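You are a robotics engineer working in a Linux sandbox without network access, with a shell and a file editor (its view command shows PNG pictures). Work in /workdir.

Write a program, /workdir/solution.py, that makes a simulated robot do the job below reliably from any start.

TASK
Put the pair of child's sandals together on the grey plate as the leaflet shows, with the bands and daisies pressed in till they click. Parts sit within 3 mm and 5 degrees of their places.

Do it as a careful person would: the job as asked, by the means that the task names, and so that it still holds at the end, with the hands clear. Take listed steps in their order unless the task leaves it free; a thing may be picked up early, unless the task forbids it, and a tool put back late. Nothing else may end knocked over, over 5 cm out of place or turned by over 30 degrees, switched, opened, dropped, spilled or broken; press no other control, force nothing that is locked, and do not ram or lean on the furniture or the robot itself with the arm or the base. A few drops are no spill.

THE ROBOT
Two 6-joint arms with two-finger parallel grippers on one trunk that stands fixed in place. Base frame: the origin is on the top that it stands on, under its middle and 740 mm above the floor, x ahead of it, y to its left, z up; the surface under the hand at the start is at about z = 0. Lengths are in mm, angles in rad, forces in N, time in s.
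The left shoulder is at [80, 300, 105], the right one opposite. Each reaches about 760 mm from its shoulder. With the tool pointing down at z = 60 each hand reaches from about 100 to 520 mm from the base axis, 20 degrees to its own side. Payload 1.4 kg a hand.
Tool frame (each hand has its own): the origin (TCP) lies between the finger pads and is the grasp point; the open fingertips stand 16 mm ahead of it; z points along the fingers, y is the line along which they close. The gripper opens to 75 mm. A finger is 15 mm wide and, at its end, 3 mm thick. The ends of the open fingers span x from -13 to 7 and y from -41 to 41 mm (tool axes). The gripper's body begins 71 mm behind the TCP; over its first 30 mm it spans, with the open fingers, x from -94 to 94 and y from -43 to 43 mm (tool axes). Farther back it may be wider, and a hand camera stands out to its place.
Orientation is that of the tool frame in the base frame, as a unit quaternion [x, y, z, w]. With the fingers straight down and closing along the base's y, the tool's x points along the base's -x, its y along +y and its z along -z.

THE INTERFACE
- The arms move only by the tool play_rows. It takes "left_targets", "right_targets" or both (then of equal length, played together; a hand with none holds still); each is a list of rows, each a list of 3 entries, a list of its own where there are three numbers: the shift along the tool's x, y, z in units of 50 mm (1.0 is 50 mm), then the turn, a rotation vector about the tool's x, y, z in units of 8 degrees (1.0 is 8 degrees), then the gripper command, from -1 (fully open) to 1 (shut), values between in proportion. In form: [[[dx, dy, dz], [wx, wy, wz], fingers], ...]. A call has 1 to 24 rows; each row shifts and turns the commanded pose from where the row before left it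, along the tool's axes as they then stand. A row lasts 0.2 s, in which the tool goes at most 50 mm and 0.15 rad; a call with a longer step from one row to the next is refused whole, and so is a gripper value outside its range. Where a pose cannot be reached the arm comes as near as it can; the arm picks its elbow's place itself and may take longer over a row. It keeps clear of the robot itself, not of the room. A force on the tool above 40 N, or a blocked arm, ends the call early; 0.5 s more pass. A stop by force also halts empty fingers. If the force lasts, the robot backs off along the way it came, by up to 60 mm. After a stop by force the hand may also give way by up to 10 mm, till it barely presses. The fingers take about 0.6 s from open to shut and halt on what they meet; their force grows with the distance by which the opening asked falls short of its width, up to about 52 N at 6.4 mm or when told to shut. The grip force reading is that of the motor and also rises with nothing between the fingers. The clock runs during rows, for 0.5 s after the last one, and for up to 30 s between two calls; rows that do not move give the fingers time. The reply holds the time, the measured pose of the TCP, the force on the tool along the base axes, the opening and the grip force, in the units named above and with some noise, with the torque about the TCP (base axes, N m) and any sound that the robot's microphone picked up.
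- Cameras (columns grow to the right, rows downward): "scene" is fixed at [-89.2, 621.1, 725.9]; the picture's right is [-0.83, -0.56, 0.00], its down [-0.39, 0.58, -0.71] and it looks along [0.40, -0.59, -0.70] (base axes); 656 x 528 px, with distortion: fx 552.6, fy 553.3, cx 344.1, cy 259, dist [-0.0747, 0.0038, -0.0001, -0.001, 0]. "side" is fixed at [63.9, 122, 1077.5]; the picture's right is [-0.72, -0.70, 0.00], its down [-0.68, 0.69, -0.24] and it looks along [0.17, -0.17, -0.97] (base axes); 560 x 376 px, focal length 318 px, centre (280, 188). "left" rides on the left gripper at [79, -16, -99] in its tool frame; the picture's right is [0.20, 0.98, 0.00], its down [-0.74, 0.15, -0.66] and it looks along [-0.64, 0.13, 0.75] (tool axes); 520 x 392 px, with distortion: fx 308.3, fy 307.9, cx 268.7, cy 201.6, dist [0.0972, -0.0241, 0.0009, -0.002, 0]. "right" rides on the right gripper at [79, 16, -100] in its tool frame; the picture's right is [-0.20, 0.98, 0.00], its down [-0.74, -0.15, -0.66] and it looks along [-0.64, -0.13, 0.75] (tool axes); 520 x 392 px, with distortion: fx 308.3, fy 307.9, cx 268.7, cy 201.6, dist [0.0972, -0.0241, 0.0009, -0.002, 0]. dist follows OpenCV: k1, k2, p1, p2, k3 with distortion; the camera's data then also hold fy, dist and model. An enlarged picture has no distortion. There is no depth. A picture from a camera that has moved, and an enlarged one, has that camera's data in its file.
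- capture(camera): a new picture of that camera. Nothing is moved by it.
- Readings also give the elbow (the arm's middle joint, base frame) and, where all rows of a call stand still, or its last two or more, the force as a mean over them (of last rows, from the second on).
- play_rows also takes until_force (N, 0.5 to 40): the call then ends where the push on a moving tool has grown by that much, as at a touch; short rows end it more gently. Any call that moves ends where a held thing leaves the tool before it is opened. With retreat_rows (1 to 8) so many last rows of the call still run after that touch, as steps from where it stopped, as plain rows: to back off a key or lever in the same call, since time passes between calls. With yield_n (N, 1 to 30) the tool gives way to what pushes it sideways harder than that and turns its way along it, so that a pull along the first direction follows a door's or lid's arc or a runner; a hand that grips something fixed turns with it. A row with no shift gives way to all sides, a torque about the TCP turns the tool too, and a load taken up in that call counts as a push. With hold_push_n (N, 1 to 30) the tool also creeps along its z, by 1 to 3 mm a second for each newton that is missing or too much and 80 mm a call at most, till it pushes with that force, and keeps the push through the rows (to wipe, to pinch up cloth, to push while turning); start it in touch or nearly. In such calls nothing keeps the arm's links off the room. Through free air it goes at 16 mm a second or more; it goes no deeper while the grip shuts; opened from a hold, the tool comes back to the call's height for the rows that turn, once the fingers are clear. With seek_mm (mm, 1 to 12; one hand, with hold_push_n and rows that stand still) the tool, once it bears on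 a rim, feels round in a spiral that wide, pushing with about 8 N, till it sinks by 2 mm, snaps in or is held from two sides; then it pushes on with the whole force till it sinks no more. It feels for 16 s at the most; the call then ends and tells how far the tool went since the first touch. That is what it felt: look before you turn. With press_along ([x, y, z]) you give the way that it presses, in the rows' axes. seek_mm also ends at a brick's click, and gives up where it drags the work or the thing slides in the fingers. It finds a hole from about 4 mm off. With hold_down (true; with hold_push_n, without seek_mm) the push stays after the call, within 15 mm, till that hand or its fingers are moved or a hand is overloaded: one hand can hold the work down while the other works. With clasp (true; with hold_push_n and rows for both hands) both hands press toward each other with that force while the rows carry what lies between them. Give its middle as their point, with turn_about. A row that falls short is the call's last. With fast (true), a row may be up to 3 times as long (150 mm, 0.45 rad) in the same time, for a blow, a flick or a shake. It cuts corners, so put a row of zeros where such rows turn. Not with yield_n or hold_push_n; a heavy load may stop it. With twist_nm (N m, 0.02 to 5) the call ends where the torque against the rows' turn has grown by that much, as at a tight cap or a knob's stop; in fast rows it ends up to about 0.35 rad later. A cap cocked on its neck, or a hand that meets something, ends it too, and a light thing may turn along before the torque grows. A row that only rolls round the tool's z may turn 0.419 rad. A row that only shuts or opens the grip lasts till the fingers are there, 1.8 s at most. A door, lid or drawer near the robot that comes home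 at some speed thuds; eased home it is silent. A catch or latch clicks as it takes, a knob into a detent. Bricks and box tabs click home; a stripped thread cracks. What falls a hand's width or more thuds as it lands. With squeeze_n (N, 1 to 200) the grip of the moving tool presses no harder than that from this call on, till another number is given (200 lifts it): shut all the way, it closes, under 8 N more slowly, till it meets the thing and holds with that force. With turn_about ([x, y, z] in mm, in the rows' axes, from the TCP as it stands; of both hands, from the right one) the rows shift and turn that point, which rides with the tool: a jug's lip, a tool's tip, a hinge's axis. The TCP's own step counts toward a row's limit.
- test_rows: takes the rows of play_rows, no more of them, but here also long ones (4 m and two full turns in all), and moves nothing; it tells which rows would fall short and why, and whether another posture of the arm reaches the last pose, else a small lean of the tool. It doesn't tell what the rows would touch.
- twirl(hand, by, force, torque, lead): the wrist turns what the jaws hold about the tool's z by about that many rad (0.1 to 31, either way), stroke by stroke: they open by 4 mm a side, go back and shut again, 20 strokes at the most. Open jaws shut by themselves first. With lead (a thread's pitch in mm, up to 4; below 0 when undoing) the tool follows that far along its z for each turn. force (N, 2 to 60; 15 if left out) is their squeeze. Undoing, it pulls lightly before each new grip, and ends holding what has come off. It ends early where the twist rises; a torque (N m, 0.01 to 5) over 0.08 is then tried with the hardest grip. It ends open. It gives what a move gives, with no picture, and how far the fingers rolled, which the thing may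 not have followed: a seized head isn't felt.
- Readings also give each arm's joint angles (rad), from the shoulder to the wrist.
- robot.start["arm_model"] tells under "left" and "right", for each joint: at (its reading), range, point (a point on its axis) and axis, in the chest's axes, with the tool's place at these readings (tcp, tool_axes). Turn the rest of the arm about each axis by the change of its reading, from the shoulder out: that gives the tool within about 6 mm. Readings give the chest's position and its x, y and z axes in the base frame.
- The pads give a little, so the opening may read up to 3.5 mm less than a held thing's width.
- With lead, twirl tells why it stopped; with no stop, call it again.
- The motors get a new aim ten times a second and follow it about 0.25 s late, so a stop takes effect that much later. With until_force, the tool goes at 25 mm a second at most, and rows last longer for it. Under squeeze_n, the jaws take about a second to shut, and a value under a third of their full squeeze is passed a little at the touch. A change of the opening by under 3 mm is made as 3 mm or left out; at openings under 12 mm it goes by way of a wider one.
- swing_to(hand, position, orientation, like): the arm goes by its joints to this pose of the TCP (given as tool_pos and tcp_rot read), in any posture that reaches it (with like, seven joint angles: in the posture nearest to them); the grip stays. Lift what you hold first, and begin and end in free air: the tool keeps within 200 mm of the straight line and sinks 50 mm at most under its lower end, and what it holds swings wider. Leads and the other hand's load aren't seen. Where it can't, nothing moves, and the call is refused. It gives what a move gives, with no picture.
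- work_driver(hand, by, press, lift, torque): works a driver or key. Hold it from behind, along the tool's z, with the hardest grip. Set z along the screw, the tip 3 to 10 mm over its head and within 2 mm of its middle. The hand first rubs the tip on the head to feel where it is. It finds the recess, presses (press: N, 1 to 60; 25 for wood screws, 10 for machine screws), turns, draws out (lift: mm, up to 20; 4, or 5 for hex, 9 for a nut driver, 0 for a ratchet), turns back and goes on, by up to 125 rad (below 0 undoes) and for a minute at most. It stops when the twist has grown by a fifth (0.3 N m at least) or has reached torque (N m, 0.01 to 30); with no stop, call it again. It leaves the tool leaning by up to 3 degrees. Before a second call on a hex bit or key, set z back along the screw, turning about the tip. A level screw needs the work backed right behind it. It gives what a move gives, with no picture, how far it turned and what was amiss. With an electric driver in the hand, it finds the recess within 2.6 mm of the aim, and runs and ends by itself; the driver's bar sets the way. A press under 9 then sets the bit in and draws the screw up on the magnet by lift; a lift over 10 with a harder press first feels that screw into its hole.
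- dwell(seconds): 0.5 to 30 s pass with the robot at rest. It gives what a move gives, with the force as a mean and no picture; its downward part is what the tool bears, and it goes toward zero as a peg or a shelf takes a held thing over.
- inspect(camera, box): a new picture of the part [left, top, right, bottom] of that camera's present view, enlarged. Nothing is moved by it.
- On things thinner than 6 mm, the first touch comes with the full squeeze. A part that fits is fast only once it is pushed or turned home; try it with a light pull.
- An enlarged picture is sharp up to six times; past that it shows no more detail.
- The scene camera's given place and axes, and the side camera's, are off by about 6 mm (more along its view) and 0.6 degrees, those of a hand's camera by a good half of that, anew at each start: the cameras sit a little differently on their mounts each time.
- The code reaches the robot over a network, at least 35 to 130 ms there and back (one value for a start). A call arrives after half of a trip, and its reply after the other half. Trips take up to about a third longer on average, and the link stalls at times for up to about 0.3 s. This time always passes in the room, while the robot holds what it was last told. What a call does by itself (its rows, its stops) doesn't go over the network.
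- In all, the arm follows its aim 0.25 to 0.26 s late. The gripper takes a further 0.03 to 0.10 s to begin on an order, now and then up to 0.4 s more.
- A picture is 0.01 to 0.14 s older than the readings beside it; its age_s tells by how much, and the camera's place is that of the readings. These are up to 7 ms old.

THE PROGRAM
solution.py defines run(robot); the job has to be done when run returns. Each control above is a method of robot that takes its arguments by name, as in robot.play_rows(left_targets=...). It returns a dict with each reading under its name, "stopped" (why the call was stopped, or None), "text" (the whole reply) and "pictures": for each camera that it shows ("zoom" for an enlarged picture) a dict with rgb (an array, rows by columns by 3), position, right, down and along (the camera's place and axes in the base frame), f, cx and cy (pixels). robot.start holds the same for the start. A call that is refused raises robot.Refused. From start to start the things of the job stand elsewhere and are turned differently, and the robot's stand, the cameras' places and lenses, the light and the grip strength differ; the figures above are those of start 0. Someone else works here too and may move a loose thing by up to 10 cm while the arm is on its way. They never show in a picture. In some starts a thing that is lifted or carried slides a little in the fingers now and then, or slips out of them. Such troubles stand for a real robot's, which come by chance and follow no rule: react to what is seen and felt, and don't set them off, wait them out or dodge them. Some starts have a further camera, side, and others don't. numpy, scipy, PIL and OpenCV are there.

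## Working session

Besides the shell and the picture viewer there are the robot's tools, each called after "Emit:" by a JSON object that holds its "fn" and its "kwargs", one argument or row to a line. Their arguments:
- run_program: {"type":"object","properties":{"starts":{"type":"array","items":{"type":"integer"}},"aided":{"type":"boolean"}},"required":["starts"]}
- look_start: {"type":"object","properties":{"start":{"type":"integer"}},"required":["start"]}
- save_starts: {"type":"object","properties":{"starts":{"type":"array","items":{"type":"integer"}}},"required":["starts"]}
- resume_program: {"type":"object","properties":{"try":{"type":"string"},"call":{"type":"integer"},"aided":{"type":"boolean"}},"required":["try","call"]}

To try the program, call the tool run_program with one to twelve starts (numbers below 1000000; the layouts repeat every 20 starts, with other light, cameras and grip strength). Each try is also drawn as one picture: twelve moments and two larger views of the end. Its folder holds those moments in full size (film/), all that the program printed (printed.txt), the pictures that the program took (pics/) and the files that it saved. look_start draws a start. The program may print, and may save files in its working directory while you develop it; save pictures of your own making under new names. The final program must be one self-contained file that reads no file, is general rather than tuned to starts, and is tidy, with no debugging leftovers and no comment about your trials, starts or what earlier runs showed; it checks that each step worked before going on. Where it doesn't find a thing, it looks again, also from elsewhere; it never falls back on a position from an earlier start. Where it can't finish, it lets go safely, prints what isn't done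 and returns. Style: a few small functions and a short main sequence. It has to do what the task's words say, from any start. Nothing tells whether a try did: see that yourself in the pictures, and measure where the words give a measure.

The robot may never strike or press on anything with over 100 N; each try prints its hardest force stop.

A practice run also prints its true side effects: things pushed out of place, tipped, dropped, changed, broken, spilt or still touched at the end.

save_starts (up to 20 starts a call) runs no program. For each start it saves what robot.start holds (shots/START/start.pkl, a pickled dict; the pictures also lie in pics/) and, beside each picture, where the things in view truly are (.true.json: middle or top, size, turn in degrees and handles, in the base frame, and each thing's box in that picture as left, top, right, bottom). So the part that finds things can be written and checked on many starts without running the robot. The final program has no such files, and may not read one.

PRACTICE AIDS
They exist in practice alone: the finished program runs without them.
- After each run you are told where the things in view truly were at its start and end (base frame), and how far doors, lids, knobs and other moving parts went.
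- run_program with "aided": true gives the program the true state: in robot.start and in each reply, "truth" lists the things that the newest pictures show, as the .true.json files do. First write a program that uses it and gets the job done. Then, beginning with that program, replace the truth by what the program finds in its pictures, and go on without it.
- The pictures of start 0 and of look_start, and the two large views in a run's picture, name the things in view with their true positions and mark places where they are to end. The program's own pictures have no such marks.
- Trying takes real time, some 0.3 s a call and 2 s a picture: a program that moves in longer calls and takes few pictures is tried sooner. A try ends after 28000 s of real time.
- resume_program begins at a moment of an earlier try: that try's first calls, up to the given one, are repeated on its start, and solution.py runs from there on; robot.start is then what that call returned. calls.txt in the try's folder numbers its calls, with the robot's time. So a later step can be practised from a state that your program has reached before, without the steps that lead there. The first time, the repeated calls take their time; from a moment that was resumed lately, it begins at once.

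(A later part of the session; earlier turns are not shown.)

View /workdir/pics/m1.png

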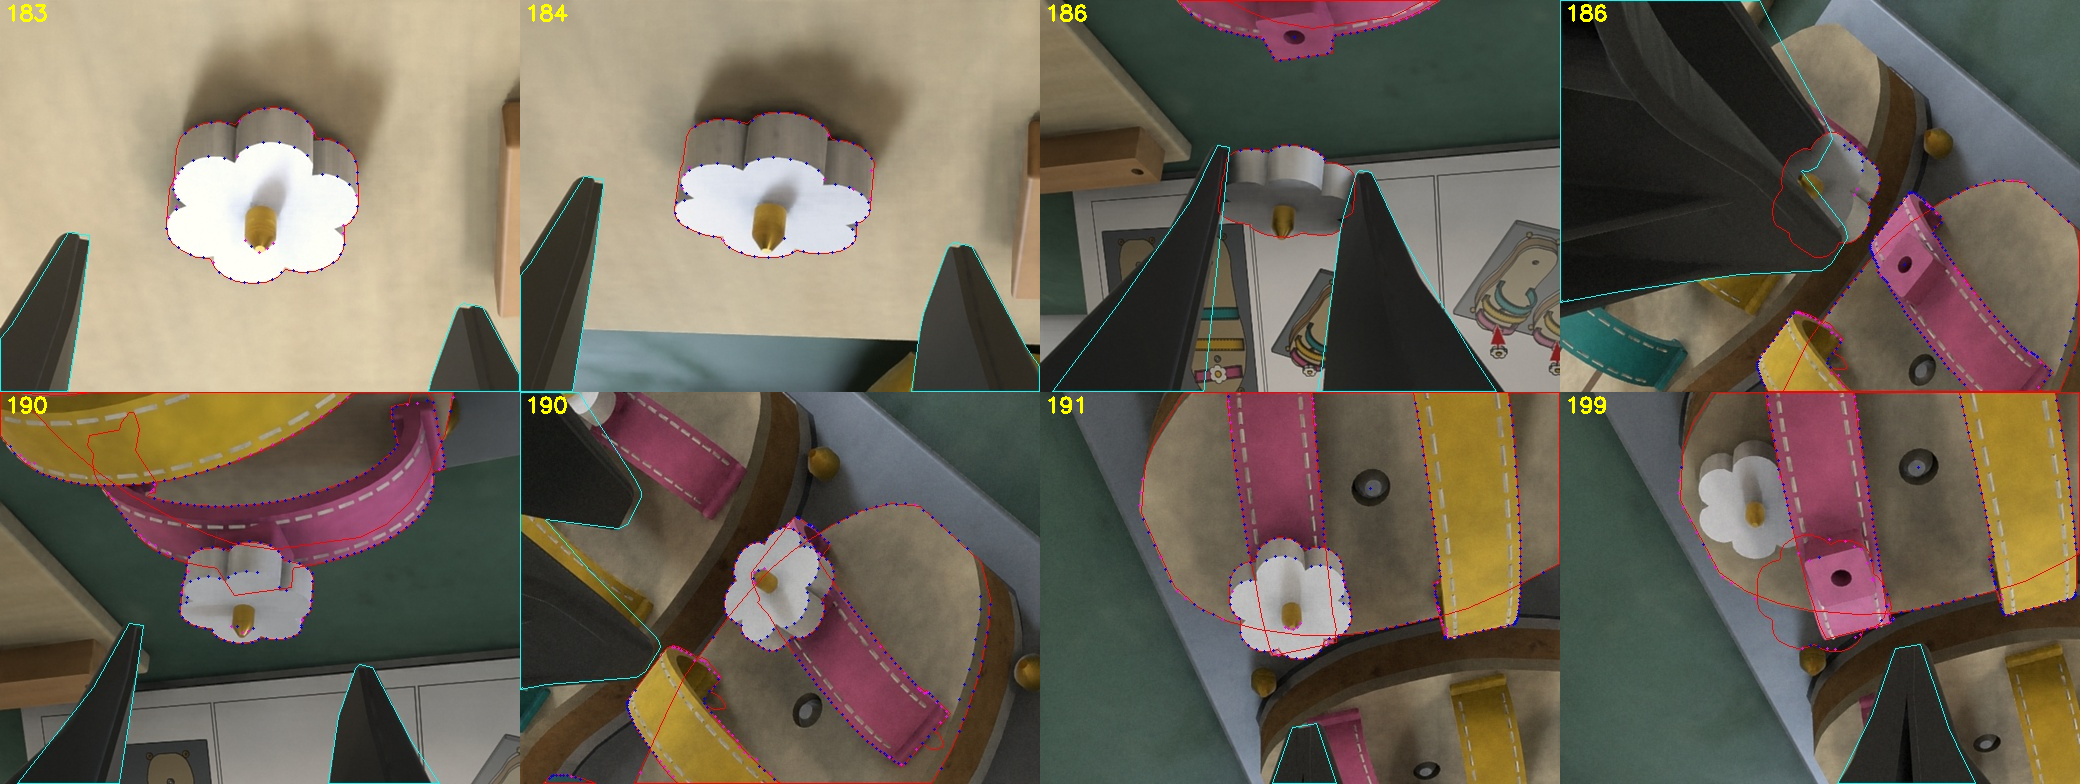

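View /workdir/pics/m2.png

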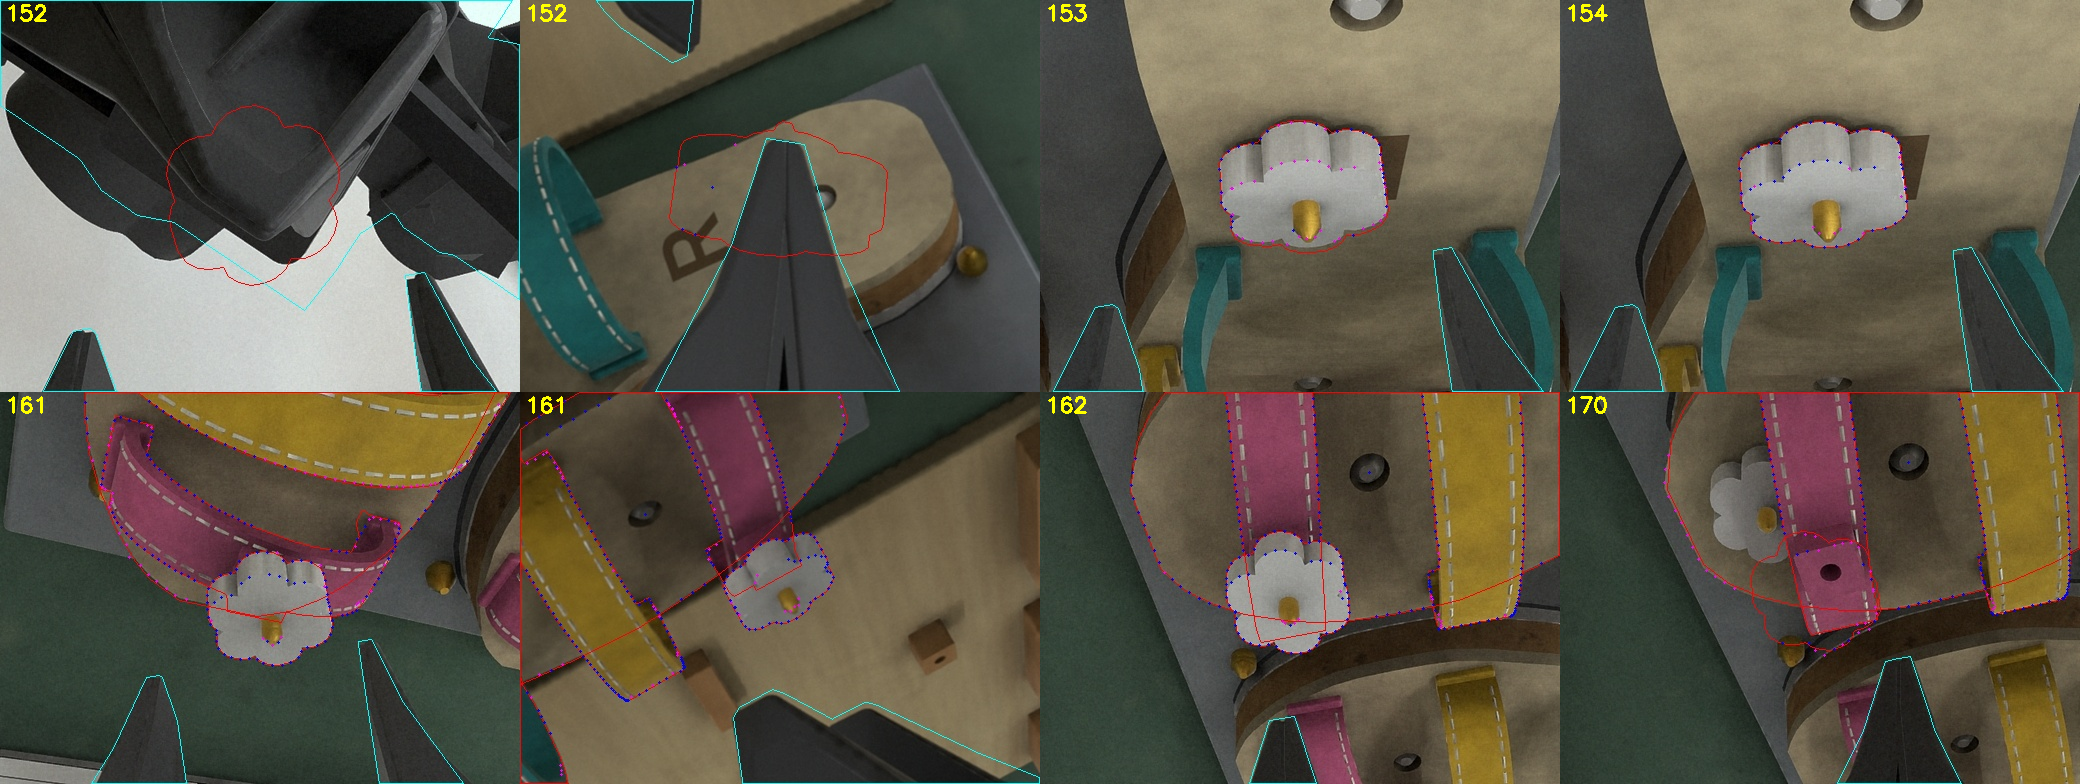

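```bash
cd /workdir; cat src/g_survey.py; sed -n '1,119p' src/b_shapes.py
```

```text
# ---------------------------------------------------------------- the first look round

REST = np.array([0, -.2, 1.9, 1.3, 1.57, 0])
ROUND = np.array([(-.8, -.42, 2.04, 1.34, 1.01, 1.71), (-.63, .34, 1.2, 1.4, 1.02, 1.88), (-.14, -.57, 2.05, 1.37, .88, 1.8),
                  (.27, -.14, 1.67, 1.24, .94, 1.86), (.11, .1, 1.19, 1.41, 1.03, .69), (.6, .6, .95, 1.45, 1.5, 1.8),
                  (.75, .1, 1.6, 1.4, 1.57, .4), (1.25, .1, 1.48, 1.38, 2.27, -1.63), (.97, -.18, 1.85, 1.37, 2.47, -1.76),
                  (-.07, .15, 1.29, 1.16, 2.19, -1.44), (.2, -.26, 1.98, 1.37, 2.25, -1.65), REST])


def look_round(rig, aside=0.):
    """Pictures from high over the work, with colours balanced on the grey fingers."""
    views = []
    for side in SIDE:
        rig.fingers[side] = 1.
        rig.swing(side, [REST])
    for side in SIDE:
        own = []
        for q in ROUND:
            rig.swing(side, [q + (aside, 0, 0, 0, 0, 0)])
            own.append(rig.look(side))
        grey = np.array([np.median(view.rgb[250:330, 240:300], (0, 1)) for view in own])
        rig.balance[side] = np.median(grey[:, 1:2] / grey, 0).astype(np.float32)
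        for view in own:
            view.rgb *= rig.balance[side]
        views += own
    return views


def look_at_fingers(rig, shapes):
    """Enlarged pictures of each hand's fingertips at several openings."""
    watched = []
    for side, opening in itertools.product(SIDE, (15, 45, 75)):
        rig.set_fingers(side, opening)
        tips = [Body('finger', side, shapes[sign], shift(y=sign * .507 * rig.opening(side))) for sign in (1, -1)]
        view = rig.look(side, np.vstack([apply(rig.tool(side) @ tip.pose.T, tip.shape.rims[0][1][:, 0]) for tip in tips]))
        for tip in tips:
            tip.holder = side
            watched.append((view, tip, 1 - grow(view.blind, 3)))
    return watched


def calibrate(rig, shapes, views, fingers):
    """Fits the arms, the cork platforms, the footbeds and the plate to the pictures; returns the bodies that they show."""
    sightings, soles = [sighting for view in views for sighting in holed_soles(view, shapes)], {}
    for sighting in sightings:
        T, key = sighting.body.pose.T, (sighting.body.kind, sighting.body.side)
        level = shift(*T[:2, 3], RAIL_TOP) @ turn('z', np.arctan2(T[1, 0], T[0, 0]))
        sighting.body = soles.setdefault(key, Body(*key, shapes[key], level, LEVEL))
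    unknowns = [unknown for arm in rig.arms.values() for unknown in arm.unknowns()] + plays(views)
    for lenience in (70, 24, 7, 2.5):
        solve(sightings, unknowns + [body.pose for body in soles.values()], lenience)
    matches = [match_outline([view for view in views if view.side == side], 'dark', shapes['plate'].rims[0][1],
                             PLATE_TOP, np.arange(-16, 17, 2))[0] for side in SIDE]
    bodies = [*soles.values(), Body('plate', None, shapes['plate'], max(matches, key=lambda match: match[0])[1], LEVEL)]
    watched = [(view, body, clear) for view in views for clear in [view.clear()] for body in bodies if view.sees(body)]
    sightings = track(watched + fingers, unknowns + [body.pose for body in bodies], (16, 11, 8, 5, 3, 2, 1.2, .8))
    dbg('calibrated', [(body.kind, np.round(support(sightings, body), 2).tolist()) for body in bodies])  #D
    return [body for body in bodies if support(sightings, body)[0] > .3]


def leaflet_poses(views):
    """Poses that the leaflet may have, the best first, from its lower edge."""
    edge = painted_rim(rectangle(0, 1, -210, 210), 0, 5)
    matches = match_outline(views, 'pale', edge[edge[:, 2, 0] < -.5], 0, np.arange(-9, 10, 1.5))
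    return [T @ shift(z=4.5) for _, T in matches if T[0, 3] > 430]


def find_fixtures(rig, shapes):
    """Looks round, if need be again from other places, till it knows the plate, the leaflet and both boards."""
    for aside in (0, .12, -.12):
        views = look_round(rig, aside)
        scene = Scene(shapes, calibrate(rig, shapes, views, look_at_fingers(rig, shapes)))
        for T in leaflet_poses(views)[:1]:
            scene.add('leaflet', None, T)
        for (kind, across), side in itertools.product((('footbed', -100), ('cork', 0)), SIDE):
            if (kind, side) in scene.bodies:
                scene.add('board', side, scene.bodies[kind, side].pose.T @ shift(y=SIDE[side] * across))
        if {('plate', None), ('leaflet', None), ('board', 'left'), ('board', 'right')} <= set(scene.bodies):
            return scene, views
    raise Trouble('the plate, the leaflet or a parts board is nowhere to be seen')


def survey(rig):
    """Finds what lies on the table; a part that is not seen now is searched for when its turn comes."""
    scene, views = find_fixtures(rig, make_shapes())
    for kind, side in itertools.product(ORDER, SIDE):
        if (kind, side) not in scene.bodies:
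            scene.find(scene.add(kind, side, scene.bodies['board', side].pose.T @ shift(170, 0, UNSEEN)), views)
    return scene

# ---------------------------------------------------------------- the shapes of the things (left sandal; x to the toe)

OUTLINE = np.array([
    (104.9, 6.8), (100.4, 15.3), (96, 19.9), (87.8, 26.2), (78.6, 31.4), (70.7, 34.9), (61.4, 37.3), (50.4, 39),
    (35.6, 40.4), (27, 39.9), (14.1, 38.2), (4.1, 36.4), (-7.7, 33.3), (-15.8, 32.3), (-25.7, 32), (-43.7, 30.2),
    (-51.7, 29.5), (-65.6, 29.5), (-76.6, 29.9), (-82.5, 28.8), (-93.5, 25.2), (-98.8, 21.1), (-101.8, 17.8),
    (-104.8, 10.9), (-104.9, -7.9), (-102, -15.6), (-96.2, -21.6), (-89, -25.2), (-77.7, -27.9), (-67.6, -27.8),
    (-58.6, -27.4), (-27.7, -24.1), (-16.7, -23.7), (-8.8, -24.9), (9, -31.5), (23, -36.4), (33.9, -39.4),
    (42.1, -40.1), (54.2, -40.1), (62.2, -39.8), (70.3, -38.5), (77.4, -36.4), (88.4, -31.4), (95.2, -26.9),
    (101.2, -20.9), (104.9, -13.6)])
HOLES = np.array([(-71.1, 1.35), (52.55, -.8), (-6.1, 27.4), (-6.2, -19.1), (33.8, 33.9), (33.55, -32.8),
                  (68.6, 27.6), (76.3, -31.7)])
PINS = np.array([(-103, 23.6), (-103, -21.8), (93.5, 28.2), (97, -30.8)])
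THICKNESS = {'tread': 6.1, 'cork': 14., 'footbed': 5.}
PLATE_TOP, SOLE_OFFSET, RAIL_TOP = 8., 49.1, 16.
ARCHES = {'instep': (2, 28.58, 19.4, 26.4), 'middle': (4, 34.04, 8.8, 22.), 'toe': (6, 29.85, 5.6, 16.1)}
COLOURS = {'instep': 'teal', 'middle': 'yellow', 'toe': 'pink', 'daisy': 'pale'}
BAND_WIDTH, BAND_WALL, PEG_LENGTH, SOCKET_TOP = 16., 3.15, 12., 29.5
PETAL, DAISY_THICKNESS, DAISY_PEG = (7.2, 5.35), 6., 6.
FINGER = np.array([(16, 5, -4.5, 1.3, 1.3), (14.5, 6.6, -6.5, 2.1, 2.1), (-4.5, 7.6, -25, 4.95, 7.7),
                   (-30, 8.6, -53, 11.5, 17), (-46, 9.3, -98, 16, 24), (-66, 10, -99, 20, 25)])


def circle(radius, n=16):
    angles = np.arange(n) * 2 * np.pi / n
    return radius * np.c_[np.cos(angles), np.sin(angles)]


def rectangle(x0, x1, y0, y1):
    return np.array([(x1, y1), (x0, y1), (x0, y0), (x1, y0)], float)


def at_height(outline, z):
    return np.c_[outline, np.full(len(outline), z)]


def prism(outline, bottom, top):
    return np.array([at_height(outline, bottom), at_height(outline, top)])


def spindle(centre, profile):
    return np.array([at_height(circle(radius, 12) + centre, z) for radius, z in profile])


def along(start, end, spacing):
    n = int(np.ceil(length(end - start) / spacing))
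    return start + (np.arange(n)[:, None] + .5) / n * (end - start)


def fill(polygon, spacing):
    """Points that cover a flat polygon and its border."""
    border = np.vstack([polygon] + [along(a, b, spacing) for a, b in zip(polygon, np.roll(polygon, -1, 0))])
    first = unit(polygon[1] - polygon[0])
    axes = np.array([first, unit(np.cross(first, np.cross(polygon, np.roll(polygon, -1, 0)).sum(0)))])
    flat = ((polygon - polygon[0]) @ axes.T).astype(np.float32)
    grid = itertools.product(*[np.arange(a + spacing / 2, b, spacing) for a, b in zip(flat.min(0), flat.max(0))])
    inner = [p for p in grid if cv2.pointPolygonTest(flat, p, False) > 0]
    return np.vstack([border, polygon[0] + np.reshape(inner, (-1, 2)) @ axes])


def thin_out(points, spacing):
    return points[np.unique(np.round(points / spacing), axis=0, return_index=True)[1]]


def painted_rim(outline, z, spacing):
    """Edge points of a figure on a level face: place, direction, outward, two faces' normals, way to a twin edge."""
    points, up = at_height(outline, z), np.array([0, 0, 1.])
    sense = np.sign(cv2.contourArea(outline.astype(np.float32), oriented=True))
    return np.array([(p, unit(b - a), sense * np.cross(unit(b - a), up), up, up * 0, up * 0)
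                     for a, b in zip(points, np.roll(points, -1, 0)) for p in along(a, b, spacing)])


def slab_rim(outline, thickness, spacing):
    """The upper and the lower edge of a slab, which can be mistaken for each other."""
    upper, lower = painted_rim(outline, thickness, spacing), painted_rim(outline, 0, spacing)
    upper[:, 5, 2], lower[:, 5, 2], lower[:, 3] = -thickness, thickness, lower[:, 2]
    return np.vstack([upper, lower])


class Shape:
    """A solid made of stacks of rings, with the rims and holes that a camera can find on it and the marks that have to fit."""

    def __init__(self, pieces, spacing, rims=(), holes=(), marks=()):
        self.faces, self.spacing, self.rims, self.holes = [], spacing, list(rims), np.reshape(holes, (-1, 4))
        self.marks = np.array(marks)
        for rings in pieces:
            faces = [rings[0][::-1], rings[-1]]
            faces += [np.array([a[i - 1], a[i], b[i], b[i - 1]]) for a, b in zip(rings, rings[1:]) for i in range(len(a))]
            volume = sum(face[0] @ np.cross(face, np.roll(face, -1, 0)).sum(0) for face in faces)
            self.faces += [face if volume > 0 else face[::-1] for face in faces]
        self.normals = unit(np.array([np.cross(face, np.roll(face, -1, 0)).sum(0) for face in self.faces]))
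        self.corners = np.vstack(self.faces)
        self.ends = np.cumsum([len(face) for face in self.faces])
        self.cloud = thin_out(np.vstack([fill(face, spacing) for face in self.faces]), spacing * .7)
        self.centre, self.crown = self.cloud.mean(0), np.array([0, 0, self.corners[:, 2].max()])
        self.radius = length(self.corners - self.centre).max()

    def edges(self):
        seen, points = {}, []
        for face, normal in zip(self.faces, self.normals):
            for a, b in zip(face, np.roll(face, -1, 0)):
                other = seen.get((tuple(b), tuple(a)))
                seen[tuple(a), tuple(b)] = normal
                if other is not None and other @ normal < .9999:
                    points += [(p, unit(b - a), unit(normal + other), normal, other, p * 0)
                               for p in along(a, b, self.spacing)]
        return np.array(points)


def sole_shape(kind, side):
    outline, holes, top = OUTLINE * (1, SIDE[side]), HOLES * (1, SIDE[side]), THICKNESS[kind]
    slab = prism(outline, 0, top)
    if kind == 'tread':
        posts = [spindle(hole, [(4, top), (4, 22), (2, 25)]) for hole in holes[:2]]
        return Shape([slab] + posts, 4, [('white', slab_rim(outline, top, 4))], marks=at_height(PINS * (1, SIDE[side]), 0))
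    radii = [4.15] * 2 + [2. if kind == 'cork' else 2.7] * 6
    rims = [('bright', slab_rim(outline, top, 4))] if kind == 'footbed' else []
    return Shape([slab], 4, rims, np.c_[at_height(holes, top), radii], at_height(holes[:2], 0))
```

```bash
cd /workdir; grep -H "pick daisy" runs/04[14]_*/printed.txt runs/03*/printed.txt | cut -c6-170; cat dev/lib.py dev/d1.py
```

```text
041_start10/printed.txt:[859] pick daisy left left [0. 0. 3.] 22.9 tilt 16.0 at [ 459.   95.   13.    2.   -0. -119.] skew [0. 0. 0.] cost 0.0
041_start10/printed.txt:[917] pick daisy right right [0. 0. 3.] 22.9 tilt 8.0 at [ 451. -298.   16.   10.   42.   50.] skew [0. 0. 0.] cost 0.0
041_start14/printed.txt:[1010] pick daisy left left [0. 0. 3.] 22.9 tilt 17.0 at [411. 309.  14.   1.  -2. -46.] skew [0. 0. 0.] cost 0.0
041_start14/printed.txt:[1084] pick daisy right right [0. 0. 3.] 22.9 tilt 1.0 at [ 372. -185.   13.    1.   -1. -157.] skew [0. 0. 0.] cost 0.0
041_start15/printed.txt:[979] pick daisy left left [0. 0. 3.] 22.9 tilt 5.0 at [465. 358.  16.  30.  34.  82.] skew [0. 0. 0.] cost 0.0
041_start15/printed.txt:[1037] pick daisy right right [0. 0. 3.] 22.9 tilt 31.0 at [ 458. -279.   14.   -1.   -1.   65.] skew [0. 0. 0.] cost 0.0
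041_start15/printed.txt:[1056] pick daisy right right [0. 0. 3.] 22.9 tilt 12.0 at [ 421. -196.   12.  -19.  -32. -165.] skew [-8.91  0.   -8.91] cost 0.3
041_start16/printed.txt:[863] pick daisy left left [0. 0. 3.] 22.9 tilt 4.0 at [410. 364.  14.   2.  -3.  -3.] skew [0. 0. 0.] cost 0.0
041_start16/printed.txt:[929] pick daisy right right [0. 0. 3.] 22.9 tilt 17.0 at [356. -78.  13.  -0.  -2.  78.] skew [0. 0. 0.] cost 0.0
041_start18/printed.txt:[783] pick daisy left left [0. 0. 3.] 22.9 tilt 14.0 at [403. 158.  20.   1.  -3.   1.] skew [0. 0. 0.] cost 0.0
041_start18/printed.txt:[844] pick daisy right right [0. 0. 3.] 22.9 tilt 2.0 at [ 395. -299.   20.    1.   -2.    3.] skew [0. 0. 0.] cost 0.0
041_start19/printed.txt:[726] pick daisy left left [0. 0. 3.] 22.9 tilt 3.0 at [406. 357.  20.  -1.  -4. 121.] skew [0. 0. 0.] cost 0.0
041_start19/printed.txt:[781] pick daisy right left [0. 0. 3.] 22.9 tilt 17.0 at [416. -52.  13.  -3.  -3.  87.] skew [0. 0. 0.] cost 0.0
041_start5/printed.txt:[1066] pick daisy left right [0. 0. 3.] 22.9 tilt 2.0 at [342.  67.  13.   1.  -2.  11.] skew [0. 0. 0.] cost 0.0
044_start40/printed.txt:[899] pick daisy left left [0. 0. 3.] 22.9 tilt 16.0 at [430. 278.  14.  -1.  -2. 115.] skew [0. 0. 0.] cost 0.0
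044_start40/printed.txt:[957] pick daisy right right [0. 0. 3.] 22.9 tilt 1.0 at [ 436. -240.   14.    1.   -1.  -41.] skew [0. 0. 0.] cost 0.0
044_start41/printed.txt:[786] pick daisy left left [0. 0. 3.] 22.9 tilt 17.0 at [431. 294.  14.  -2.  -2. 138.] skew [0. 0. 0.] cost 0.0
044_start41/printed.txt:[845] pick daisy right right [0. 0. 3.] 22.9 tilt 16.0 at [ 420. -154.   13.    1.   -1.  -80.] skew [0. 0. 0.] cost 0.0
044_start42/printed.txt:[854] pick daisy left left [0. 0. 3.] 24.799999999999997 tilt 2.0 at [ 413.  390.   14.    2.    0. -108.] skew [0. 0. 0.] cost 1.0
044_start42/printed.txt:[926] pick daisy right right [0. 0. 3.] 22.9 tilt 2.0 at [ 402. -236.   14.   -2.   -2.  129.] skew [0. 0. 0.] cost 0.0
044_start43/printed.txt:[785] pick daisy left left [0. 0. 3.] 22.9 tilt 1.0 at [441. 311.  20.   1.  -1.   1.] skew [0. 0. 0.] cost 0.0
044_start43/printed.txt:[840] pick daisy right right [0. 0. 3.] 22.9 tilt 16.0 at [ 450. -243.   13.    2.   -0. -115.] skew [0. 0. 0.] cost 0.0
044_start44/printed.txt:[806] pick daisy left left [0. 0. 3.] 22.9 tilt 14.0 at [388. 171.  14.  -1.  -3. 124.] skew [0. 0. 0.] cost 0.0
044_start44/printed.txt:[863] pick daisy right right [0. 0. 3.] 22.9 tilt 3.0 at [ 413. -439.   13.    3.   -2. -113.] skew [0. 0. 0.] cost 0.0
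044_start45/printed.txt:[849] pick daisy left right [0. 0. 3.] 22.9 tilt 2.0 at [ 342.   67.   13.    2.    0. -109.] skew [0. 0. 0.] cost 0.0
044_start45/printed.txt:[905] pick daisy right right [0. 0. 3.] 22.9 tilt 1.0 at [ 386. -295.   20.   37.  176.   -1.] skew [0. 0. 0.] cost 0.0
044_start45/printed.txt:[1175] pick daisy right left [0. 0. 3.] 22.9 tilt 17.0 at [218. 302.  10. -14.  -4. -76.] skew [0. 0. 0.] cost 0.3
044_start45/printed.txt:[1274] pick daisy right right [0. 0. 3.] 22.9 tilt 3.0 at [ 352. -127.   42.   25. -150.  -10.] skew [0. 0. 0.] cost 0.3
044_start46/printed.txt:[786] pick daisy left left [0. 0. 3.] 22.9 tilt 17.0 at [ 465.  200.   14.    3.   -0. -149.] skew [0. 0. 0.] cost 0.0
044_start46/printed.txt:[859] pick daisy right right [0. 0. 3.] 22.9 tilt 1.0 at [ 444. -238.   26.  155.   90.    1.] skew [0. 0. 0.] cost 0.0
044_start46/printed.txt:[914] pick daisy right right [0. 0. 3.] 22.9 tilt 31.0 at [282.  37.  37. -13. -13. 100.] skew [0. 0. 0.] cost 0.3
044_start46/printed.txt:[1020] pick daisy right right [0. 0. 3.] 22.9 tilt 29.0 at [ 198. -341.   78.   14.    5.  -50.] skew [0. 0. 0.] cost 0.0
044_start47/printed.txt:[818] pick daisy left left [0. 0. 3.] 22.9 tilt 1.0 at [444. 387.  13.   1.  -0. -91.] skew [0. 0. 0.] cost 0.0
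044_start47/printed.txt:[902] pick daisy right right [0. 0. 3.] 22.9 tilt 16.0 at [ 439. -227.   13.   -2.   -1.  136.] skew [0. 0. 0.] cost 0.0
044_start48/printed.txt:[856] pick daisy left left [0. 0. 3.] 22.9 tilt 3.0 at [ 417.  118.   13.    4.    0. -156.] skew [0. 0. 0.] cost 0.0
044_start48/printed.txt:[943] pick daisy right right [0. 0. 3.] 22.9 tilt 1.0 at [ 419. -168.   13.   -1.   -1.  147.] skew [0. 0. 0.] cost 0.0
044_start49/printed.txt:[807] pick daisy right right [0. 0. 3.] 22.9 tilt 1.0 at [ 384. -177.   13.    1.   -1. -110.] skew [0. 0. 0.] cost 0.0
044_start49/printed.txt:[876] pick daisy left left [0. 0. 3.] 24.799999999999997 tilt 33.0 at [ 425.  143.   12.   13. -118.  118.] skew [0. 0. 0.] cost 1.3
044_start50/printed.txt:[924] pick daisy left left [0. 0. 3.] 22.9 tilt 16.0 at [459.  95.  13.   0.  -1.   1.] skew [0. 0. 0.] cost 0.0
044_start50/printed.txt:[1005] pick daisy right right [0. 0. 3.] 22.9 tilt 8.0 at [ 451. -298.   16.  -12.   41.   -6.] skew [0. 0. 0.] cost 0.0
044_start51/printed.txt:[901] pick daisy right right [0. 0. 3.] 22.9 tilt 2.0 at [ 372. -209.   20.    2.   -0. -114.] skew [0. 0. 0.] cost 0.0
044_start51/printed.txt:[974] pick daisy left left [0. 0. 3.] 22.9 tilt 23.0 at [387. 153.   5.  15. -28. 114.] skew [12.61  0.    0.  ] cost 0.3
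032_start0/printed.txt:[766] pick daisy left left [0. 0. 3.] 22.9 tilt 16.0 at [430. 278.  14.   2.  -1. -65.]
032_start0/printed.txt:[809] pick daisy right right [0. 0. 3.] 22.9 tilt 2.0 at [ 437. -240.   14.    2.   -2.  -41.]
033_start2/printed.txt:[750] pick daisy left left [0. 0. 3.] 24.799999999999997 tilt 4.0 at [414. 391.  13.   1.  -4.  72.]
033_start2/printed.txt:[792] pick daisy right right [0. 0. 3.] 22.9 tilt 2.0 at [ 402. -236.   14.   -2.   -2.  129.]
033_start2/printed.txt:[811] pick daisy right right [0. 0. 3.] 22.9 tilt 8.0 at [ 339. -215.   12.   11.   27.  102.]
033_start3/printed.txt:[807] pick daisy left left [0. 0. 3.] 22.9 tilt 2.0 at [ 441.  311.   20.    3.   -0. -120.]
033_start3/printed.txt:[862] pick daisy right right [0. 0. 3.] 22.9 tilt 16.0 at [ 450. -243.   13.    0.   -1.    4.]
033_start4/printed.txt:[781] pick daisy left left [0. 0. 3.] 22.9 tilt 14.0 at [ 388.  170.   14.    3.   -0. -117.]
033_start4/printed.txt:[824] pick daisy right right [0. 0. 3.] 22.9 tilt 2.0 at [ 412. -439.   14.   -1.   -1.   66.]
033_start5/printed.txt:[866] pick daisy left right [0. 0. 3.] 22.9 tilt 2.0 at [342.  67.  13.  -2.  -2. 131.]
033_start5/printed.txt:[910] pick daisy right right [0. 0. 3.] 22.9 tilt 1.0 at [ 386. -295.   14.   -0.   -1.  -23.]
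035_start11/printed.txt:[826] pick daisy right right [0. 0. 3.] 22.9 tilt 2.0 at [ 372. -209.   20.    2.    1. -174.]
035_start11/printed.txt:[882] pick daisy left left [0. 0. 3.] 24.799999999999997 tilt 14.0 at [386. 152.   5.  24. -14.  56.]
035_start6/printed.txt:[803] pick daisy left left [0. 0. 3.] 22.9 tilt 17.0 at [ 465.  200.   13.    3.   -0. -149.]
035_start6/printed.txt:[860] pick daisy right right [0. 0. 3.] 22.9 tilt 16.0 at [ 444. -238.   20.    1.   -1.  -60.]
035_start6/printed.txt:[930] pick daisy right left [0. 0. 3.] 22.9 tilt 16.0 at [396. -52.  63.  -1.  -1. -61.]
035_start8/printed.txt:[898] pick daisy left left [0. 0. 3.] 22.9 tilt 5.0 at [ 417.  119.   13.    7.    2. -156.]
035_start8/printed.txt:[982] pick daisy right right [0. 0. 3.] 22.9 tilt 2.0 at [ 419. -168.   13.    1.   -1.  -33.]
035_start9/printed.txt:[1043] pick daisy right right [0. 0. 3.] 22.9 tilt 2.0 at [ 384. -178.   13.    2.   -1. -110.]
035_start9/printed.txt:[1060] pick daisy right right [0. 0. 3.] 24.799999999999997 tilt 6.0 at [ 388. -176.   12.   10.   23.   68.]
035_start9/printed.txt:[1113] pick daisy left left [0. 0. 3.] 24.799999999999997 tilt 35.0 at [425. 143.  12.  90.   6. -11.]
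035_start9/printed.txt:[1135] pick daisy left left [0. 0. 3.] 24.799999999999997 tilt 45.0 at [293. 142.  13. -11. 117. 121.]
038_start12/printed.txt:[1413] pick daisy left left [0. 0. 3.] 22.9 tilt 17.0 at [ 441.  161.   20.    2.   -1. -119.] skew [0. 0. 0.] cost 0.0
038_start12/printed.txt:[1471] pick daisy right right [0. 0. 3.] 22.9 tilt 16.0 at [ 457. -234.   14.    2.   -1.  -58.] skew [0. 0. 0.] cost 0.0
038_start13/printed.txt:[787] pick daisy left left [0. 0. 3.] 22.9 tilt 3.0 at [389. 301.  14.  -3.  -1. 138.] skew [0. 0. 0.] cost 0.0
038_start13/printed.txt:[859] pick daisy right right [0. 0. 3.] 22.9 tilt 1.0 at [ 381. -214.   20.    1.   -1. -120.] skew [0. 0. 0.] cost 0.0
038_start17/printed.txt:[903] pick daisy left left [0. 0. 3.] 22.9 tilt 2.0 at [392. 356.  20.  -2.  -2. 120.] skew [0. 0. 0.] cost 0.0
038_start17/printed.txt:[958] pick daisy right left [0. 0. 3.] 22.9 tilt 40.0 at [ 417. -145.   13.   -6.  -28.   79.] skew [12.61  0.    0.  ] cost 0.3
038_start17/printed.txt:[983] pick daisy right right [0. 0. 3.] 24.799999999999997 tilt 20.0 at [ 426. -155.   19. -105.   24.   93.] skew [-12.61   0.     0.  ] cos
038_start17/printed.txt:[1003] pick daisy right left [0. 0. 3.] 22.9 tilt 30.0 at [ 238. -159.   22. -127.   -0.  123.] skew [0. 0. 0.] cost 0.3
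038_start17/printed.txt:[1031] pick daisy right right [0. 0. 3.] 24.799999999999997 tilt 21.0 at [ 238. -170.   19.  -22.  -88.    2.] skew [0. 0. 0.] cost 1.3
038_start6/printed.txt:[823] pick daisy left left [0. 0. 3.] 22.9 tilt 17.0 at [465. 200.  14.   2.  -1. -89.] skew [0. 0. 0.] cost 0.0
038_start6/printed.txt:[881] pick daisy right right [0. 0. 3.] 22.9 tilt 16.0 at [ 444. -238.   20.    0.   -1.    0.] skew [0. 0. 0.] cost 0.0
038_start7/printed.txt:[808] pick daisy left left [0. 0. 3.] 22.9 tilt 2.0 at [444. 387.  14.   1.  -2.  29.] skew [0. 0. 0.] cost 0.0
038_start7/printed.txt:[869] pick daisy right right [0. 0. 3.] 22.9 tilt 16.0 at [ 439. -227.   14.    0.   -2.  -45.] skew [0. 0. 0.] cost 0.0
import glob,pickle,sys,time
for _f in sorted(glob.glob('/workdir/src/[a-y]_*.py'))+['/workdir/dev/tail.py']: exec(compile(open(_f).read(),_f,'exec'))
def save(name,im): cv2.imwrite('/workdir/pics/'+name+'.png',np.clip(im,0,255).astype(np.uint8)[...,::-1] if im.ndim==3 else im)
def load_old(run):
    L=pickle.load(open(f'/workdir/runs/{run}/log.pkl','rb'))
    st=L[-1]['start']
    arms={h:Arm(h,inv(links(h,np.array(st['arm_model'][h]['at'])[[0,1,3,4,5,6]])[-1])@camera_pose(st['pictures'][h])) for h in SIDE}
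    views=[];last=None
    for l in L:
        if l['tag']=='start': continue
        c=l['cam']
        if last is None or last['r']['clock']!=l['r']['clock'] or last['cam']!=c:
            P={h:Posture(arms[h],angles_read(l['r'],h),l['r'][h+'_grip_width']) for h in SIDE}
        v=View(l['pic'],c,P);v.tag=l['tag'];v.truth=l.get('truth');views.append(v);last=l
    return arms,views,st
def rectify(view,F,xr,yr,res):
    x,y=np.meshgrid(np.arange(*xr,res),np.arange(yr[1],yr[0],-res))
    uv=view.project(apply(F,np.stack([x,y,0*x],-1))).astype(np.float32)
    return cv2.remap(view.rgb,uv[...,0],uv[...,1],cv2.INTER_CUBIC),sample(view.clear(margin=4),uv)
def grid(im,xr,yr,res,step=10):
    im=np.clip(im,0,255).astype(np.uint8)
    for x in range(int(np.ceil(xr[0]/step))*step,int(xr[1]),step):
        u=int(round((x-xr[0])/res)); im[:,u]=im[:,u]*.6+np.array([255,60,60])*.4; cv2.putText(im,str(x),(u+1,10),0,.35,(255,255,0),1)
    for y in range(int(np.ceil((yr[0]+.01)/step))*step,int(yr[1]),step):
        v=int(round((yr[1]-y)/res)); im[v]=im[v]*.6+np.array([255,60,60])*.4; cv2.putText(im,str(y),(1,v-1),0,.35,(255,255,0),1)
    return im
from lib import *
import lib,re
nop=lambda *a,**k:None
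lib.dbg_record=lib.dbg_refine=lib.dbg=nop
def snaps(pat,kind='daisy'):
    for d in sorted(glob.glob('/workdir/runs/'+pat)):
        last=None
        for l in open(d+'/printed.txt'):
            m=re.match(r'\[(\d+)\]  refine (\d+) (\w+) ([\d.]+)/(\d+)',l)
            if m and m[3]==kind and m[1]!=last: last=m[1];yield d,int(m[2]),float(m[4])
def load(d,n):
    sc,views,body,beneath,sure,truth=fetch(f'{d}/s{n:03d}.pkl');return Hands(None,sc),views,body,beneath,sure
if __name__=='__main__':
    ims=[]
    for d,n in [('041_start5',180),('041_start5',183),('041_start10',156),('041_start18',139),('041_start15',165),('035_start8',150),('038_start13',150),('041_start14',196)]:
        try: H,views,body,beneath,sure=load('/workdir/runs/'+d,n)
        except Exception as e: print(d,n,e);continue
        for v in views:
            c=v.project(apply(body.where(v.postures),body.shape.centre));r=int(20*v.focal[0]/length(apply(v.relative(body),body.shape.centre)))
            crop=lambda im:cv2.resize(cv2.getRectSubPix(im.astype(np.float32),(2*r,2*r),tuple(c)),(160,160))
            rgb=cv2.GaussianBlur(v.rgb,(0,0),.7);R,G,B=np.moveaxis(np.log(rgb+10),-1,0)
            ne=ramp(-np.hypot(R-G,G-B-.02),-.3,-.06)*ramp(G,3.8,4.2)
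            ims.append(np.vstack([crop(v.rgb)]+[crop(np.dstack([m*255]*3)) for m in (v.map('pale'),ne)]))
    save('m',tile(ims,8))
```

```bash
cd /workdir; cat dev/tail.py dev/devrun.py; grep -h "grip " runs/04[14]_*/printed.txt runs/038*/printed.txt | awk '{k=sprintf("%.1f",$7); a[k]=a[k]" "$5} END{for(k in a) print k":"a[k]}' | cut -c1-1500; sed -n '/checkpoint.*13,/,$p' runs/044_start49/printed.txt | cut -c1-200 | head -30
```

```text
import pickle, time, os
np.set_printoptions(precision=2, suppress=True, linewidth=170)
DOWN=np.diag([-1.,1,-1,1])
def pose(x,y,z,yaw=0,pitch=0,roll=0):
    return shift(x,y,z)@turn('z',np.radians(yaw))@turn('y',-np.radians(pitch))@DOWN@turn('z',np.radians(roll))
def mmdeg(T): return six(T)*[1,1,1,57.3,57.3,57.3]
def werr(A,B): return np.r_[A[:3,3]-B[:3,3],np.degrees(Rotation.from_matrix(A[:3,:3]@B[:3,:3].T).as_rotvec())]
def overlay(view,bodies=(),sightings=(),scale=1,grip=False):
    im=cv2.resize(np.clip(view.rgb,0,255).astype(np.uint8),None,fx=scale,fy=scale,interpolation=cv2.INTER_CUBIC)
    def dot(p,c,r=0): cv2.circle(im,tuple(int(round(v)) for v in (p+.5)*scale-.5),r,c,-1)
    masks=[(view.draw(b.shape,view.relative(b)),(255,0,0)) for b in bodies if view.sees(b)]+([(view.grippers(),(0,255,255))] if grip else [])
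    for m,c in masks:
        for k in cv2.findContours(m,cv2.RETR_LIST,cv2.CHAIN_APPROX_NONE)[0]:
            for p in k[:,0]: dot(p,c)
    for s in sightings:
        if s.view is view:
            for p,m in zip(s.uv,s.misses()): dot(p,(0,0,255) if abs(m)<1 else (255,0,255),1)
    return im
def tile(ims,cols):
    ims=list(ims); ims+= [ims[0]*0]*(-len(ims)%cols); return np.vstack([np.hstack(ims[i:i+cols]) for i in range(0,len(ims),cols)])
def dump(name,im): cv2.imwrite(name+'.jpg',np.clip(im,0,255).astype(np.uint8)[...,::-1])
import io,types,sys
class _P(pickle.Pickler):
    def persistent_id(self,o):
        if isinstance(o,type) and o.__module__==Rig.__module__: return 'class:'+o.__name__
        if o is not None and o is getattr(self,'robot',0): return 'robot:'
        if type(o) is Shape:
            for k,v in getattr(self,'shapes',{}).items():
                if v is o: return 'shape:'+repr(k)
    def reducer_override(self,o):
        if type(o).__module__==Rig.__module__ and not isinstance(o,(type,types.FunctionType)) and hasattr(o,'__dict__') and not isinstance(o,Exception):
            d=dict(o.__dict__)
            if isinstance(o,View): d['maps']={};d['rgb']=(o.rgb*.85+.5).clip(0,255).astype(np.uint8)
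            return object.__new__,(type(o),),d
        return NotImplemented
class _U(pickle.Unpickler):
    def persistent_load(self,i): return globals()[i[6:]] if i.startswith('class:') else all_shapes()[eval(i[6:])] if i.startswith('shape:') else self.robot
all_shapes=functools.cache(make_shapes)
def store(name,obj,robot=object(),shapes={}):
    with open(name,'wb') as f: p=_P(f);p.robot=robot;p.shapes=shapes;p.dump(obj)
def fetch(name,robot=None):
    with open(name,'rb') as f: u=_U(f);u.robot=robot;o=u.load()
    import gc
    for v in gc.get_objects():
        if type(v) is View: v.rgb=v.rgb.astype(np.float32)/np.float32(.85 if v.rgb.dtype==np.uint8 else 1)
    return o
DEBUG=False


import json,traceback
LOG=dict(n=0,pic=0,last=0,verbose=1)
def dbg(*a):
    print(f"[{LOG['n']}]",*a)
    if a[0]=='TROUBLE': LOG['troubles']=LOG.get('troubles',0)+1
def dbg_miss(p): dbg('   miss',mmdeg(inv(p.goal()@p.turned)@p.hands.pose_of(p.body)).round(1),round(p.miss()[0],1))
def dbg_way(side,way):
    if not way or len(way)>1: dbg('way',side,way and len(way))
def dbg_text(r):
    t=[l for l in r['text'].split('\n') if not any(l.startswith(k) for k in ('left','right','chest','clock'))]
    dbg('TEXT',t,{k:v for k,v in r.items() if not k.startswith(('left','right','chest','clock','text','pictures','truth','stopped'))})
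def dbg_refine(views,bodies,before,S):
    LOG['pic']+=1
    dbg(' refine',LOG['pic'],' | '.join('%s %.2f/%d %s'%(b.kind,*support(S,b),np.round(werr(b.origin(views[0].postures),T),1).tolist() if i<2 else '') for i,(b,T) in enumerate(zip(bodies,before))))
    dump('r%03d'%LOG['pic'],tile([cv2.resize(overlay(v,bodies,S,grip=True),(520,392),interpolation=cv2.INTER_AREA) for v in views],len(views)))
TRUTH={}
def dbg_record(hands,views,body,beneath,sure):
    store('s%03d.pkl'%(LOG['pic']+1),(hands.scene,views,body,list(beneath),sure,list(TRUTH.values())),None,hands.scene.shapes)
class Counted:
    def __init__(s,r): s.r=r;s.start=r.start;s.Refused=r.Refused
    def __getattr__(s,k):
        def f(**kw):
            LOG['n']+=1
            if k not in('capture','inspect'): LOG['last']=LOG['n']
            r=getattr(s.r,k)(**kw)
            if r.get('pictures'): TRUTH.update({t['name']+str(np.sign(t['centre'][1]) if 0 else i if ('band' in t['name'] or 'daisy' in t['name']) else ''):t for i,t in enumerate(r.get('truth') or [])})
            else: TRUTH.clear()
            if r.get('heard') or r.get('stopped'): LOG.setdefault('events',[]).append((LOG['n'],r.get('heard'),r.get('stopped')))
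            if r.get('heard'): dbg('HEARD',r['heard'])
            return r
        return f
def checkpoint(hands,tag):
    store(f"cp{LOG['last']}.pkl",hands,hands.rig.robot,hands.scene.shapes);print('== checkpoint',LOG['last'],tag,'t=%.0f'%hands.rig.reply['clock'])
def begin(robot):
    robot=Counted(robot);cfg=json.load(open('/workdir/dev/cfg.json'))
    if cfg.get('cp') and robot.start['clock']>1:
        hands=fetch('/workdir/runs/%s/cp%d.pkl'%tuple(cfg['cp']),robot);LOG['n']=LOG['last']=cfg['cp'][1];hands.rig.__dict__.setdefault('lag',dict.fromkeys(SIDE,np.zeros(6)));hands.rig.__dict__.setdefault('clicks',0);hands.rig.read(robot.start)
        shapes=hands.scene.shapes=make_shapes()
        for k,b in hands.scene.bodies.items(): b.shape=shapes[k if k[1] else k[0]];b.local=getattr(b,'local',np.eye(4))
    else:
        rig=Rig(robot);hands=Hands(rig,survey(rig))
    return hands,cfg
def dbg_error(e):
    if 'hands' in LOG and type(e) is not Enough: store('t%d.pkl'%LOG['n'],LOG['hands'],LOG['hands'].rig.robot,LOG['hands'].scene.shapes)
    if type(e) not in (Trouble,Enough): traceback.print_exc(file=sys.stdout,limit=-3);LOG['errors']=LOG.get('errors',0)+1
class Enough(Exception): pass
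def dbg_part(p):
    LOG['hands']=p.hands;n=sum(b.pose is p.plate.pose for b in p.scene.others(p.plate))
    checkpoint(p.hands,(n,p.body.kind,p.body.side))
    if n>=LOG['cfg'].get('last',14): raise Enough('enough')
real_run,real_survey,real_order,real_Rig=run,survey,in_order,Rig
def run(robot):
    global survey,in_order
    robot=Counted(robot);cfg=LOG['cfg']=json.load(open('/workdir/dev/cfg.json'))
    if cfg.get('cp') and robot.start['clock']>1:
        hands,_=begin(robot.r)
        try:
            for p in real_order(hands):
                if p.body.pose is not p.plate.pose: dbg_part(p);p.assemble()
        except Exception as e: dbg_error(e);print('STOPPED',e)
        withdraw(hands)
    else: real_run(robot)
    print('.'+' '*1450)
    print('clicks',LOG['hands'].rig.clicks,'troubles',LOG.get('troubles',0),'errors',LOG.get('errors',0),'heard',[(n,h) for n,h,_ in LOG.get('events',[]) if h and h!='snap'])
55.7: 50.7 51.3 51.6 56.4 56.4 56.4 56.4 50.1 50.1 56.0 56.3 56.6 56.8 56.3 50.6 50.6 56.8 56.6 56.8 56.6 56.8 50.3 50.3 56.2 56.6 56.6 56.6 50.2 51.3 56.5 56.5 56.5 56.5 56.8 50.8 51.3 56.4 56.4 56.4 56.7 50.7 50.3 56.4 56.8 56.4 56.8 56.4 56.4 50.3 50.3 50.7 56.6 56.6 56.6 56.6 50.6 51.3 56.6 56.4 56.6 56.6 50.2 50.2 56.4 56.4 56.4 56.4 50.8 49.8 56.6 56.8 56.3 56.6 56.6 51.3 50.0 56.8 56.4 56.4 56.4 50.6 50.4 56.8 56.8 56.8 56.3 51.1 50.9 56.4 56.6 56.4 56.6 50.0 51.8 56.2 56.2 56.2 56.5 50.9 51.1 56.6 56.4 56.4 56.5 56.5 51.5 50.4 56.6 56.6 56.3 56.3 50.0 49.7 51.2 56.6 56.4 56.6 56.4 50.8 50.8 56.2 56.2 56.5 56.5 50.7 50.1 52.2 56.4 56.4 56.4 56.4 50.4 51.2 56.8 56.8 56.4 56.4 50.2 51.6 56.2 56.7 56.4 56.4 51.4 51.2 56.3 56.6 56.6 56.4 51.2 51.5 56.3 56.6 56.6 56.6 50.4 51.1 56.5 56.9 56.5 56.5
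24.8: 22.9 22.7 22.2 22.6
16.0: 15.3 15.3 15.3 15.6 15.3 15.3 15.4 15.4 15.4 15.4 15.4 15.4 15.4 15.4 15.4 15.4 15.4 15.6 15.2 15.4 15.4 15.4 15.4 15.2 15.2 15.2 15.2 15.2 15.6 15.2 15.4 15.4 15.4 15.4 15.4 15.1 15.4 15.4 15.4 15.4 15.1 15.1 15.3 15.6 15.6 15.3 15.3 15.3 15.3 15.2 15.6 15.2 15.2 15.2 15.2 15.2 15.4 15.4 15.4 15.4 15.2 15.4 15.3 15.3 15.3 15.3 15.3 15.3 15.4 15.3 15.4 15.3 16.2 15.3 15.3 15.3 15.3 15.6 15.3 15.3 15.2 15.4 15.4 15.4 15.4 15.4 15.4 15.1 15.6 15.4 15.4 15.1 15.4 15.8 15.1 15.5 15.1 15.1 15.1 15.1 15.2 15.4 15.4 15.4 15.2 15.3 15.4 15.4 15.4 15.4 15.1 15.4 15.4 15.3 15.3 15.5 15.4 15.4 15.5 15.5 15.5 15.5 15.5 15.1 15.3 15.3 15.3 15.6 15.3 15.6 15.2 15.2 15.2 15.2 15.6 15.2 15.2 15.2 15.2 15.2 15.2 15.4 15.4 15.4 15.4 15.4 15.1 15.5 15.5 15.3 15.3 15.3 15.3 15.2 15.2 15.3 15.2 15.3 15.3 15.3 15.5 15.8 15.5 15.5 15.1 15.1
22.9: 22.8 22.8 23.0 22.7 23.0 22.8 22.6 22.6 22.6 22.6 22.7 22.7 22.8 22.6 22.6 23.0 22.8 22.6 22.8 22.8 23.1 22.8 22.9 23.5 22.7 22.7 22.8 22.8 29.5 22.8 22.7 22.7 22.9 22.7 22.7 22.7 22.7 22.7 23.0 22.8 22.8 22.7 22.7 22.9 0.5 0.0 22.8 22.8 22.9 22.7 22.7
3.1: 4.8 5.1 9.9 4.8 6.7 3.9 3.9 3.9 4.7 5.1 4.7 3.5 4.9 6.7 3.8 5.1 4.3 4.4 3.1 6.5 6.5 3.9 5.1 6.6 0.0 3.5 3.7 6.7 4.6 5.2 3.9 6.5 6.5 4.6 4.8 4.8 6.8 4.8 3.3 6.6 6.6 4.1 6.7 4.6 4.0 5.0 4.0 3.9 6.7 6.8 4.3 5.0 6.7 3.9 3.9 3.9 0.0 6.9 5.0 6.8 6.5 6.8 6.8 4.2 3.6 4.4 5.1 4.6 4.7 4.9 6.8 4.0 4.0 6.8 4.9 5.4 4.3 4.0
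== checkpoint 875 (13, 'daisy', 'left') t=1052
[876] pick daisy left left [0. 0. 3.] 24.799999999999997 tilt 33.0 at [ 425.  143.   12.   13. -118.  118.] skew [0. 0. 0.] cost 1.3
[882]  refine 149 daisy 0.82/51 [-1.4, 1.9, -1.8, 0.1, -0.2, 0.6]
[885]  refine 150 daisy 0.87/53 [-0.2, -0.2, 0.6, 0.0, -0.1, -0.3]
[887] closed in [-0.8  -0.27 -0.08 -0.25  0.16  0.06] None
[889] grip left width 22.7 for 24.799999999999997 force 27.6
[892]  refine 151 daisy 0.93/28 [-0.4, 0.2, 1.0, 1.0, 0.3, 0.0]
[892] hand over [0. 0. 3.] 22.9 [ 340.   -3.  126.   27. -111.  121.]
[899]  refine 152 daisy 0.81/21 [-0.3, 0.3, -0.0, 1.5, 0.4, -0.6]
[903]  refine 153 daisy 1.00/3 [0.1, -0.0, 0.0, 0.0, -0.0, 0.0]
[906] TROUBLE it is not where it should be None
[917]  refine 154 daisy 0.84/100 [-0.0, -2.4, -1.0, -2.9, -0.5, 0.3]
[917] hand over [0. 0. 3.] 22.9 [ 340.   -3.  126.   27. -111.  121.]
[924]  refine 155 daisy 0.79/22 [0.4, 1.8, 0.9, -0.1, -0.5, 0.5]
[928]  refine 156 daisy 1.00/3 [-0.3, 0.1, -0.4, 0.1, 0.1, 0.0]
[931] TROUBLE it is not where it should be None
[942]  refine 157 daisy 0.85/100 [0.3, -1.4, -0.5, 0.3, 0.6, -0.1]
[942] hand over [0. 0. 3.] 22.9 [ 340.   -3.  126.   27. -111.  121.]
[949]  refine 158 daisy 0.76/22 [-0.6, 1.3, 0.3, 2.0, 0.2, -0.8]
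[953]  refine 159 daisy 0.00/0 [0.3, -0.1, 0.3, -0.1, -0.1, 0.0]
[956] TROUBLE it is not where it should be None
[967]  refine 160 daisy 0.89/104 [0.4, -1.3, -0.6, -1.9, -0.1, 0.5]
[967] hand over [0. 0. 3.] 22.9 [ 340.   -3.  126.   27. -111.  121.]
[974]  refine 161 daisy 0.82/23 [-0.5, 1.1, 0.2, 1.7, 0.1, -0.4]
[978]  refine 162 daisy 0.67/2 [0.2, -0.1, 0.2, -0.0, -0.1, 0.0]
[981] TROUBLE it is not where it should be None
[992]  refine 163 daisy 0.88/103 [0.1, -0.6, -0.2, -1.4, -0.0, 0.7]
[992] hand over [0. 0. 3.] 22.9 [ 340.   -3.  126.   27. -111.  121.]
[999]  refine 164 daisy 0.76/25 [-0.5, 0.7, 0.0, 2.5, 0.1, -0.2]
[1003]  refine 165 daisy 1.00/2 [0.3, -0.1, 0.3, -0.1, -0.1, 0.0]
```

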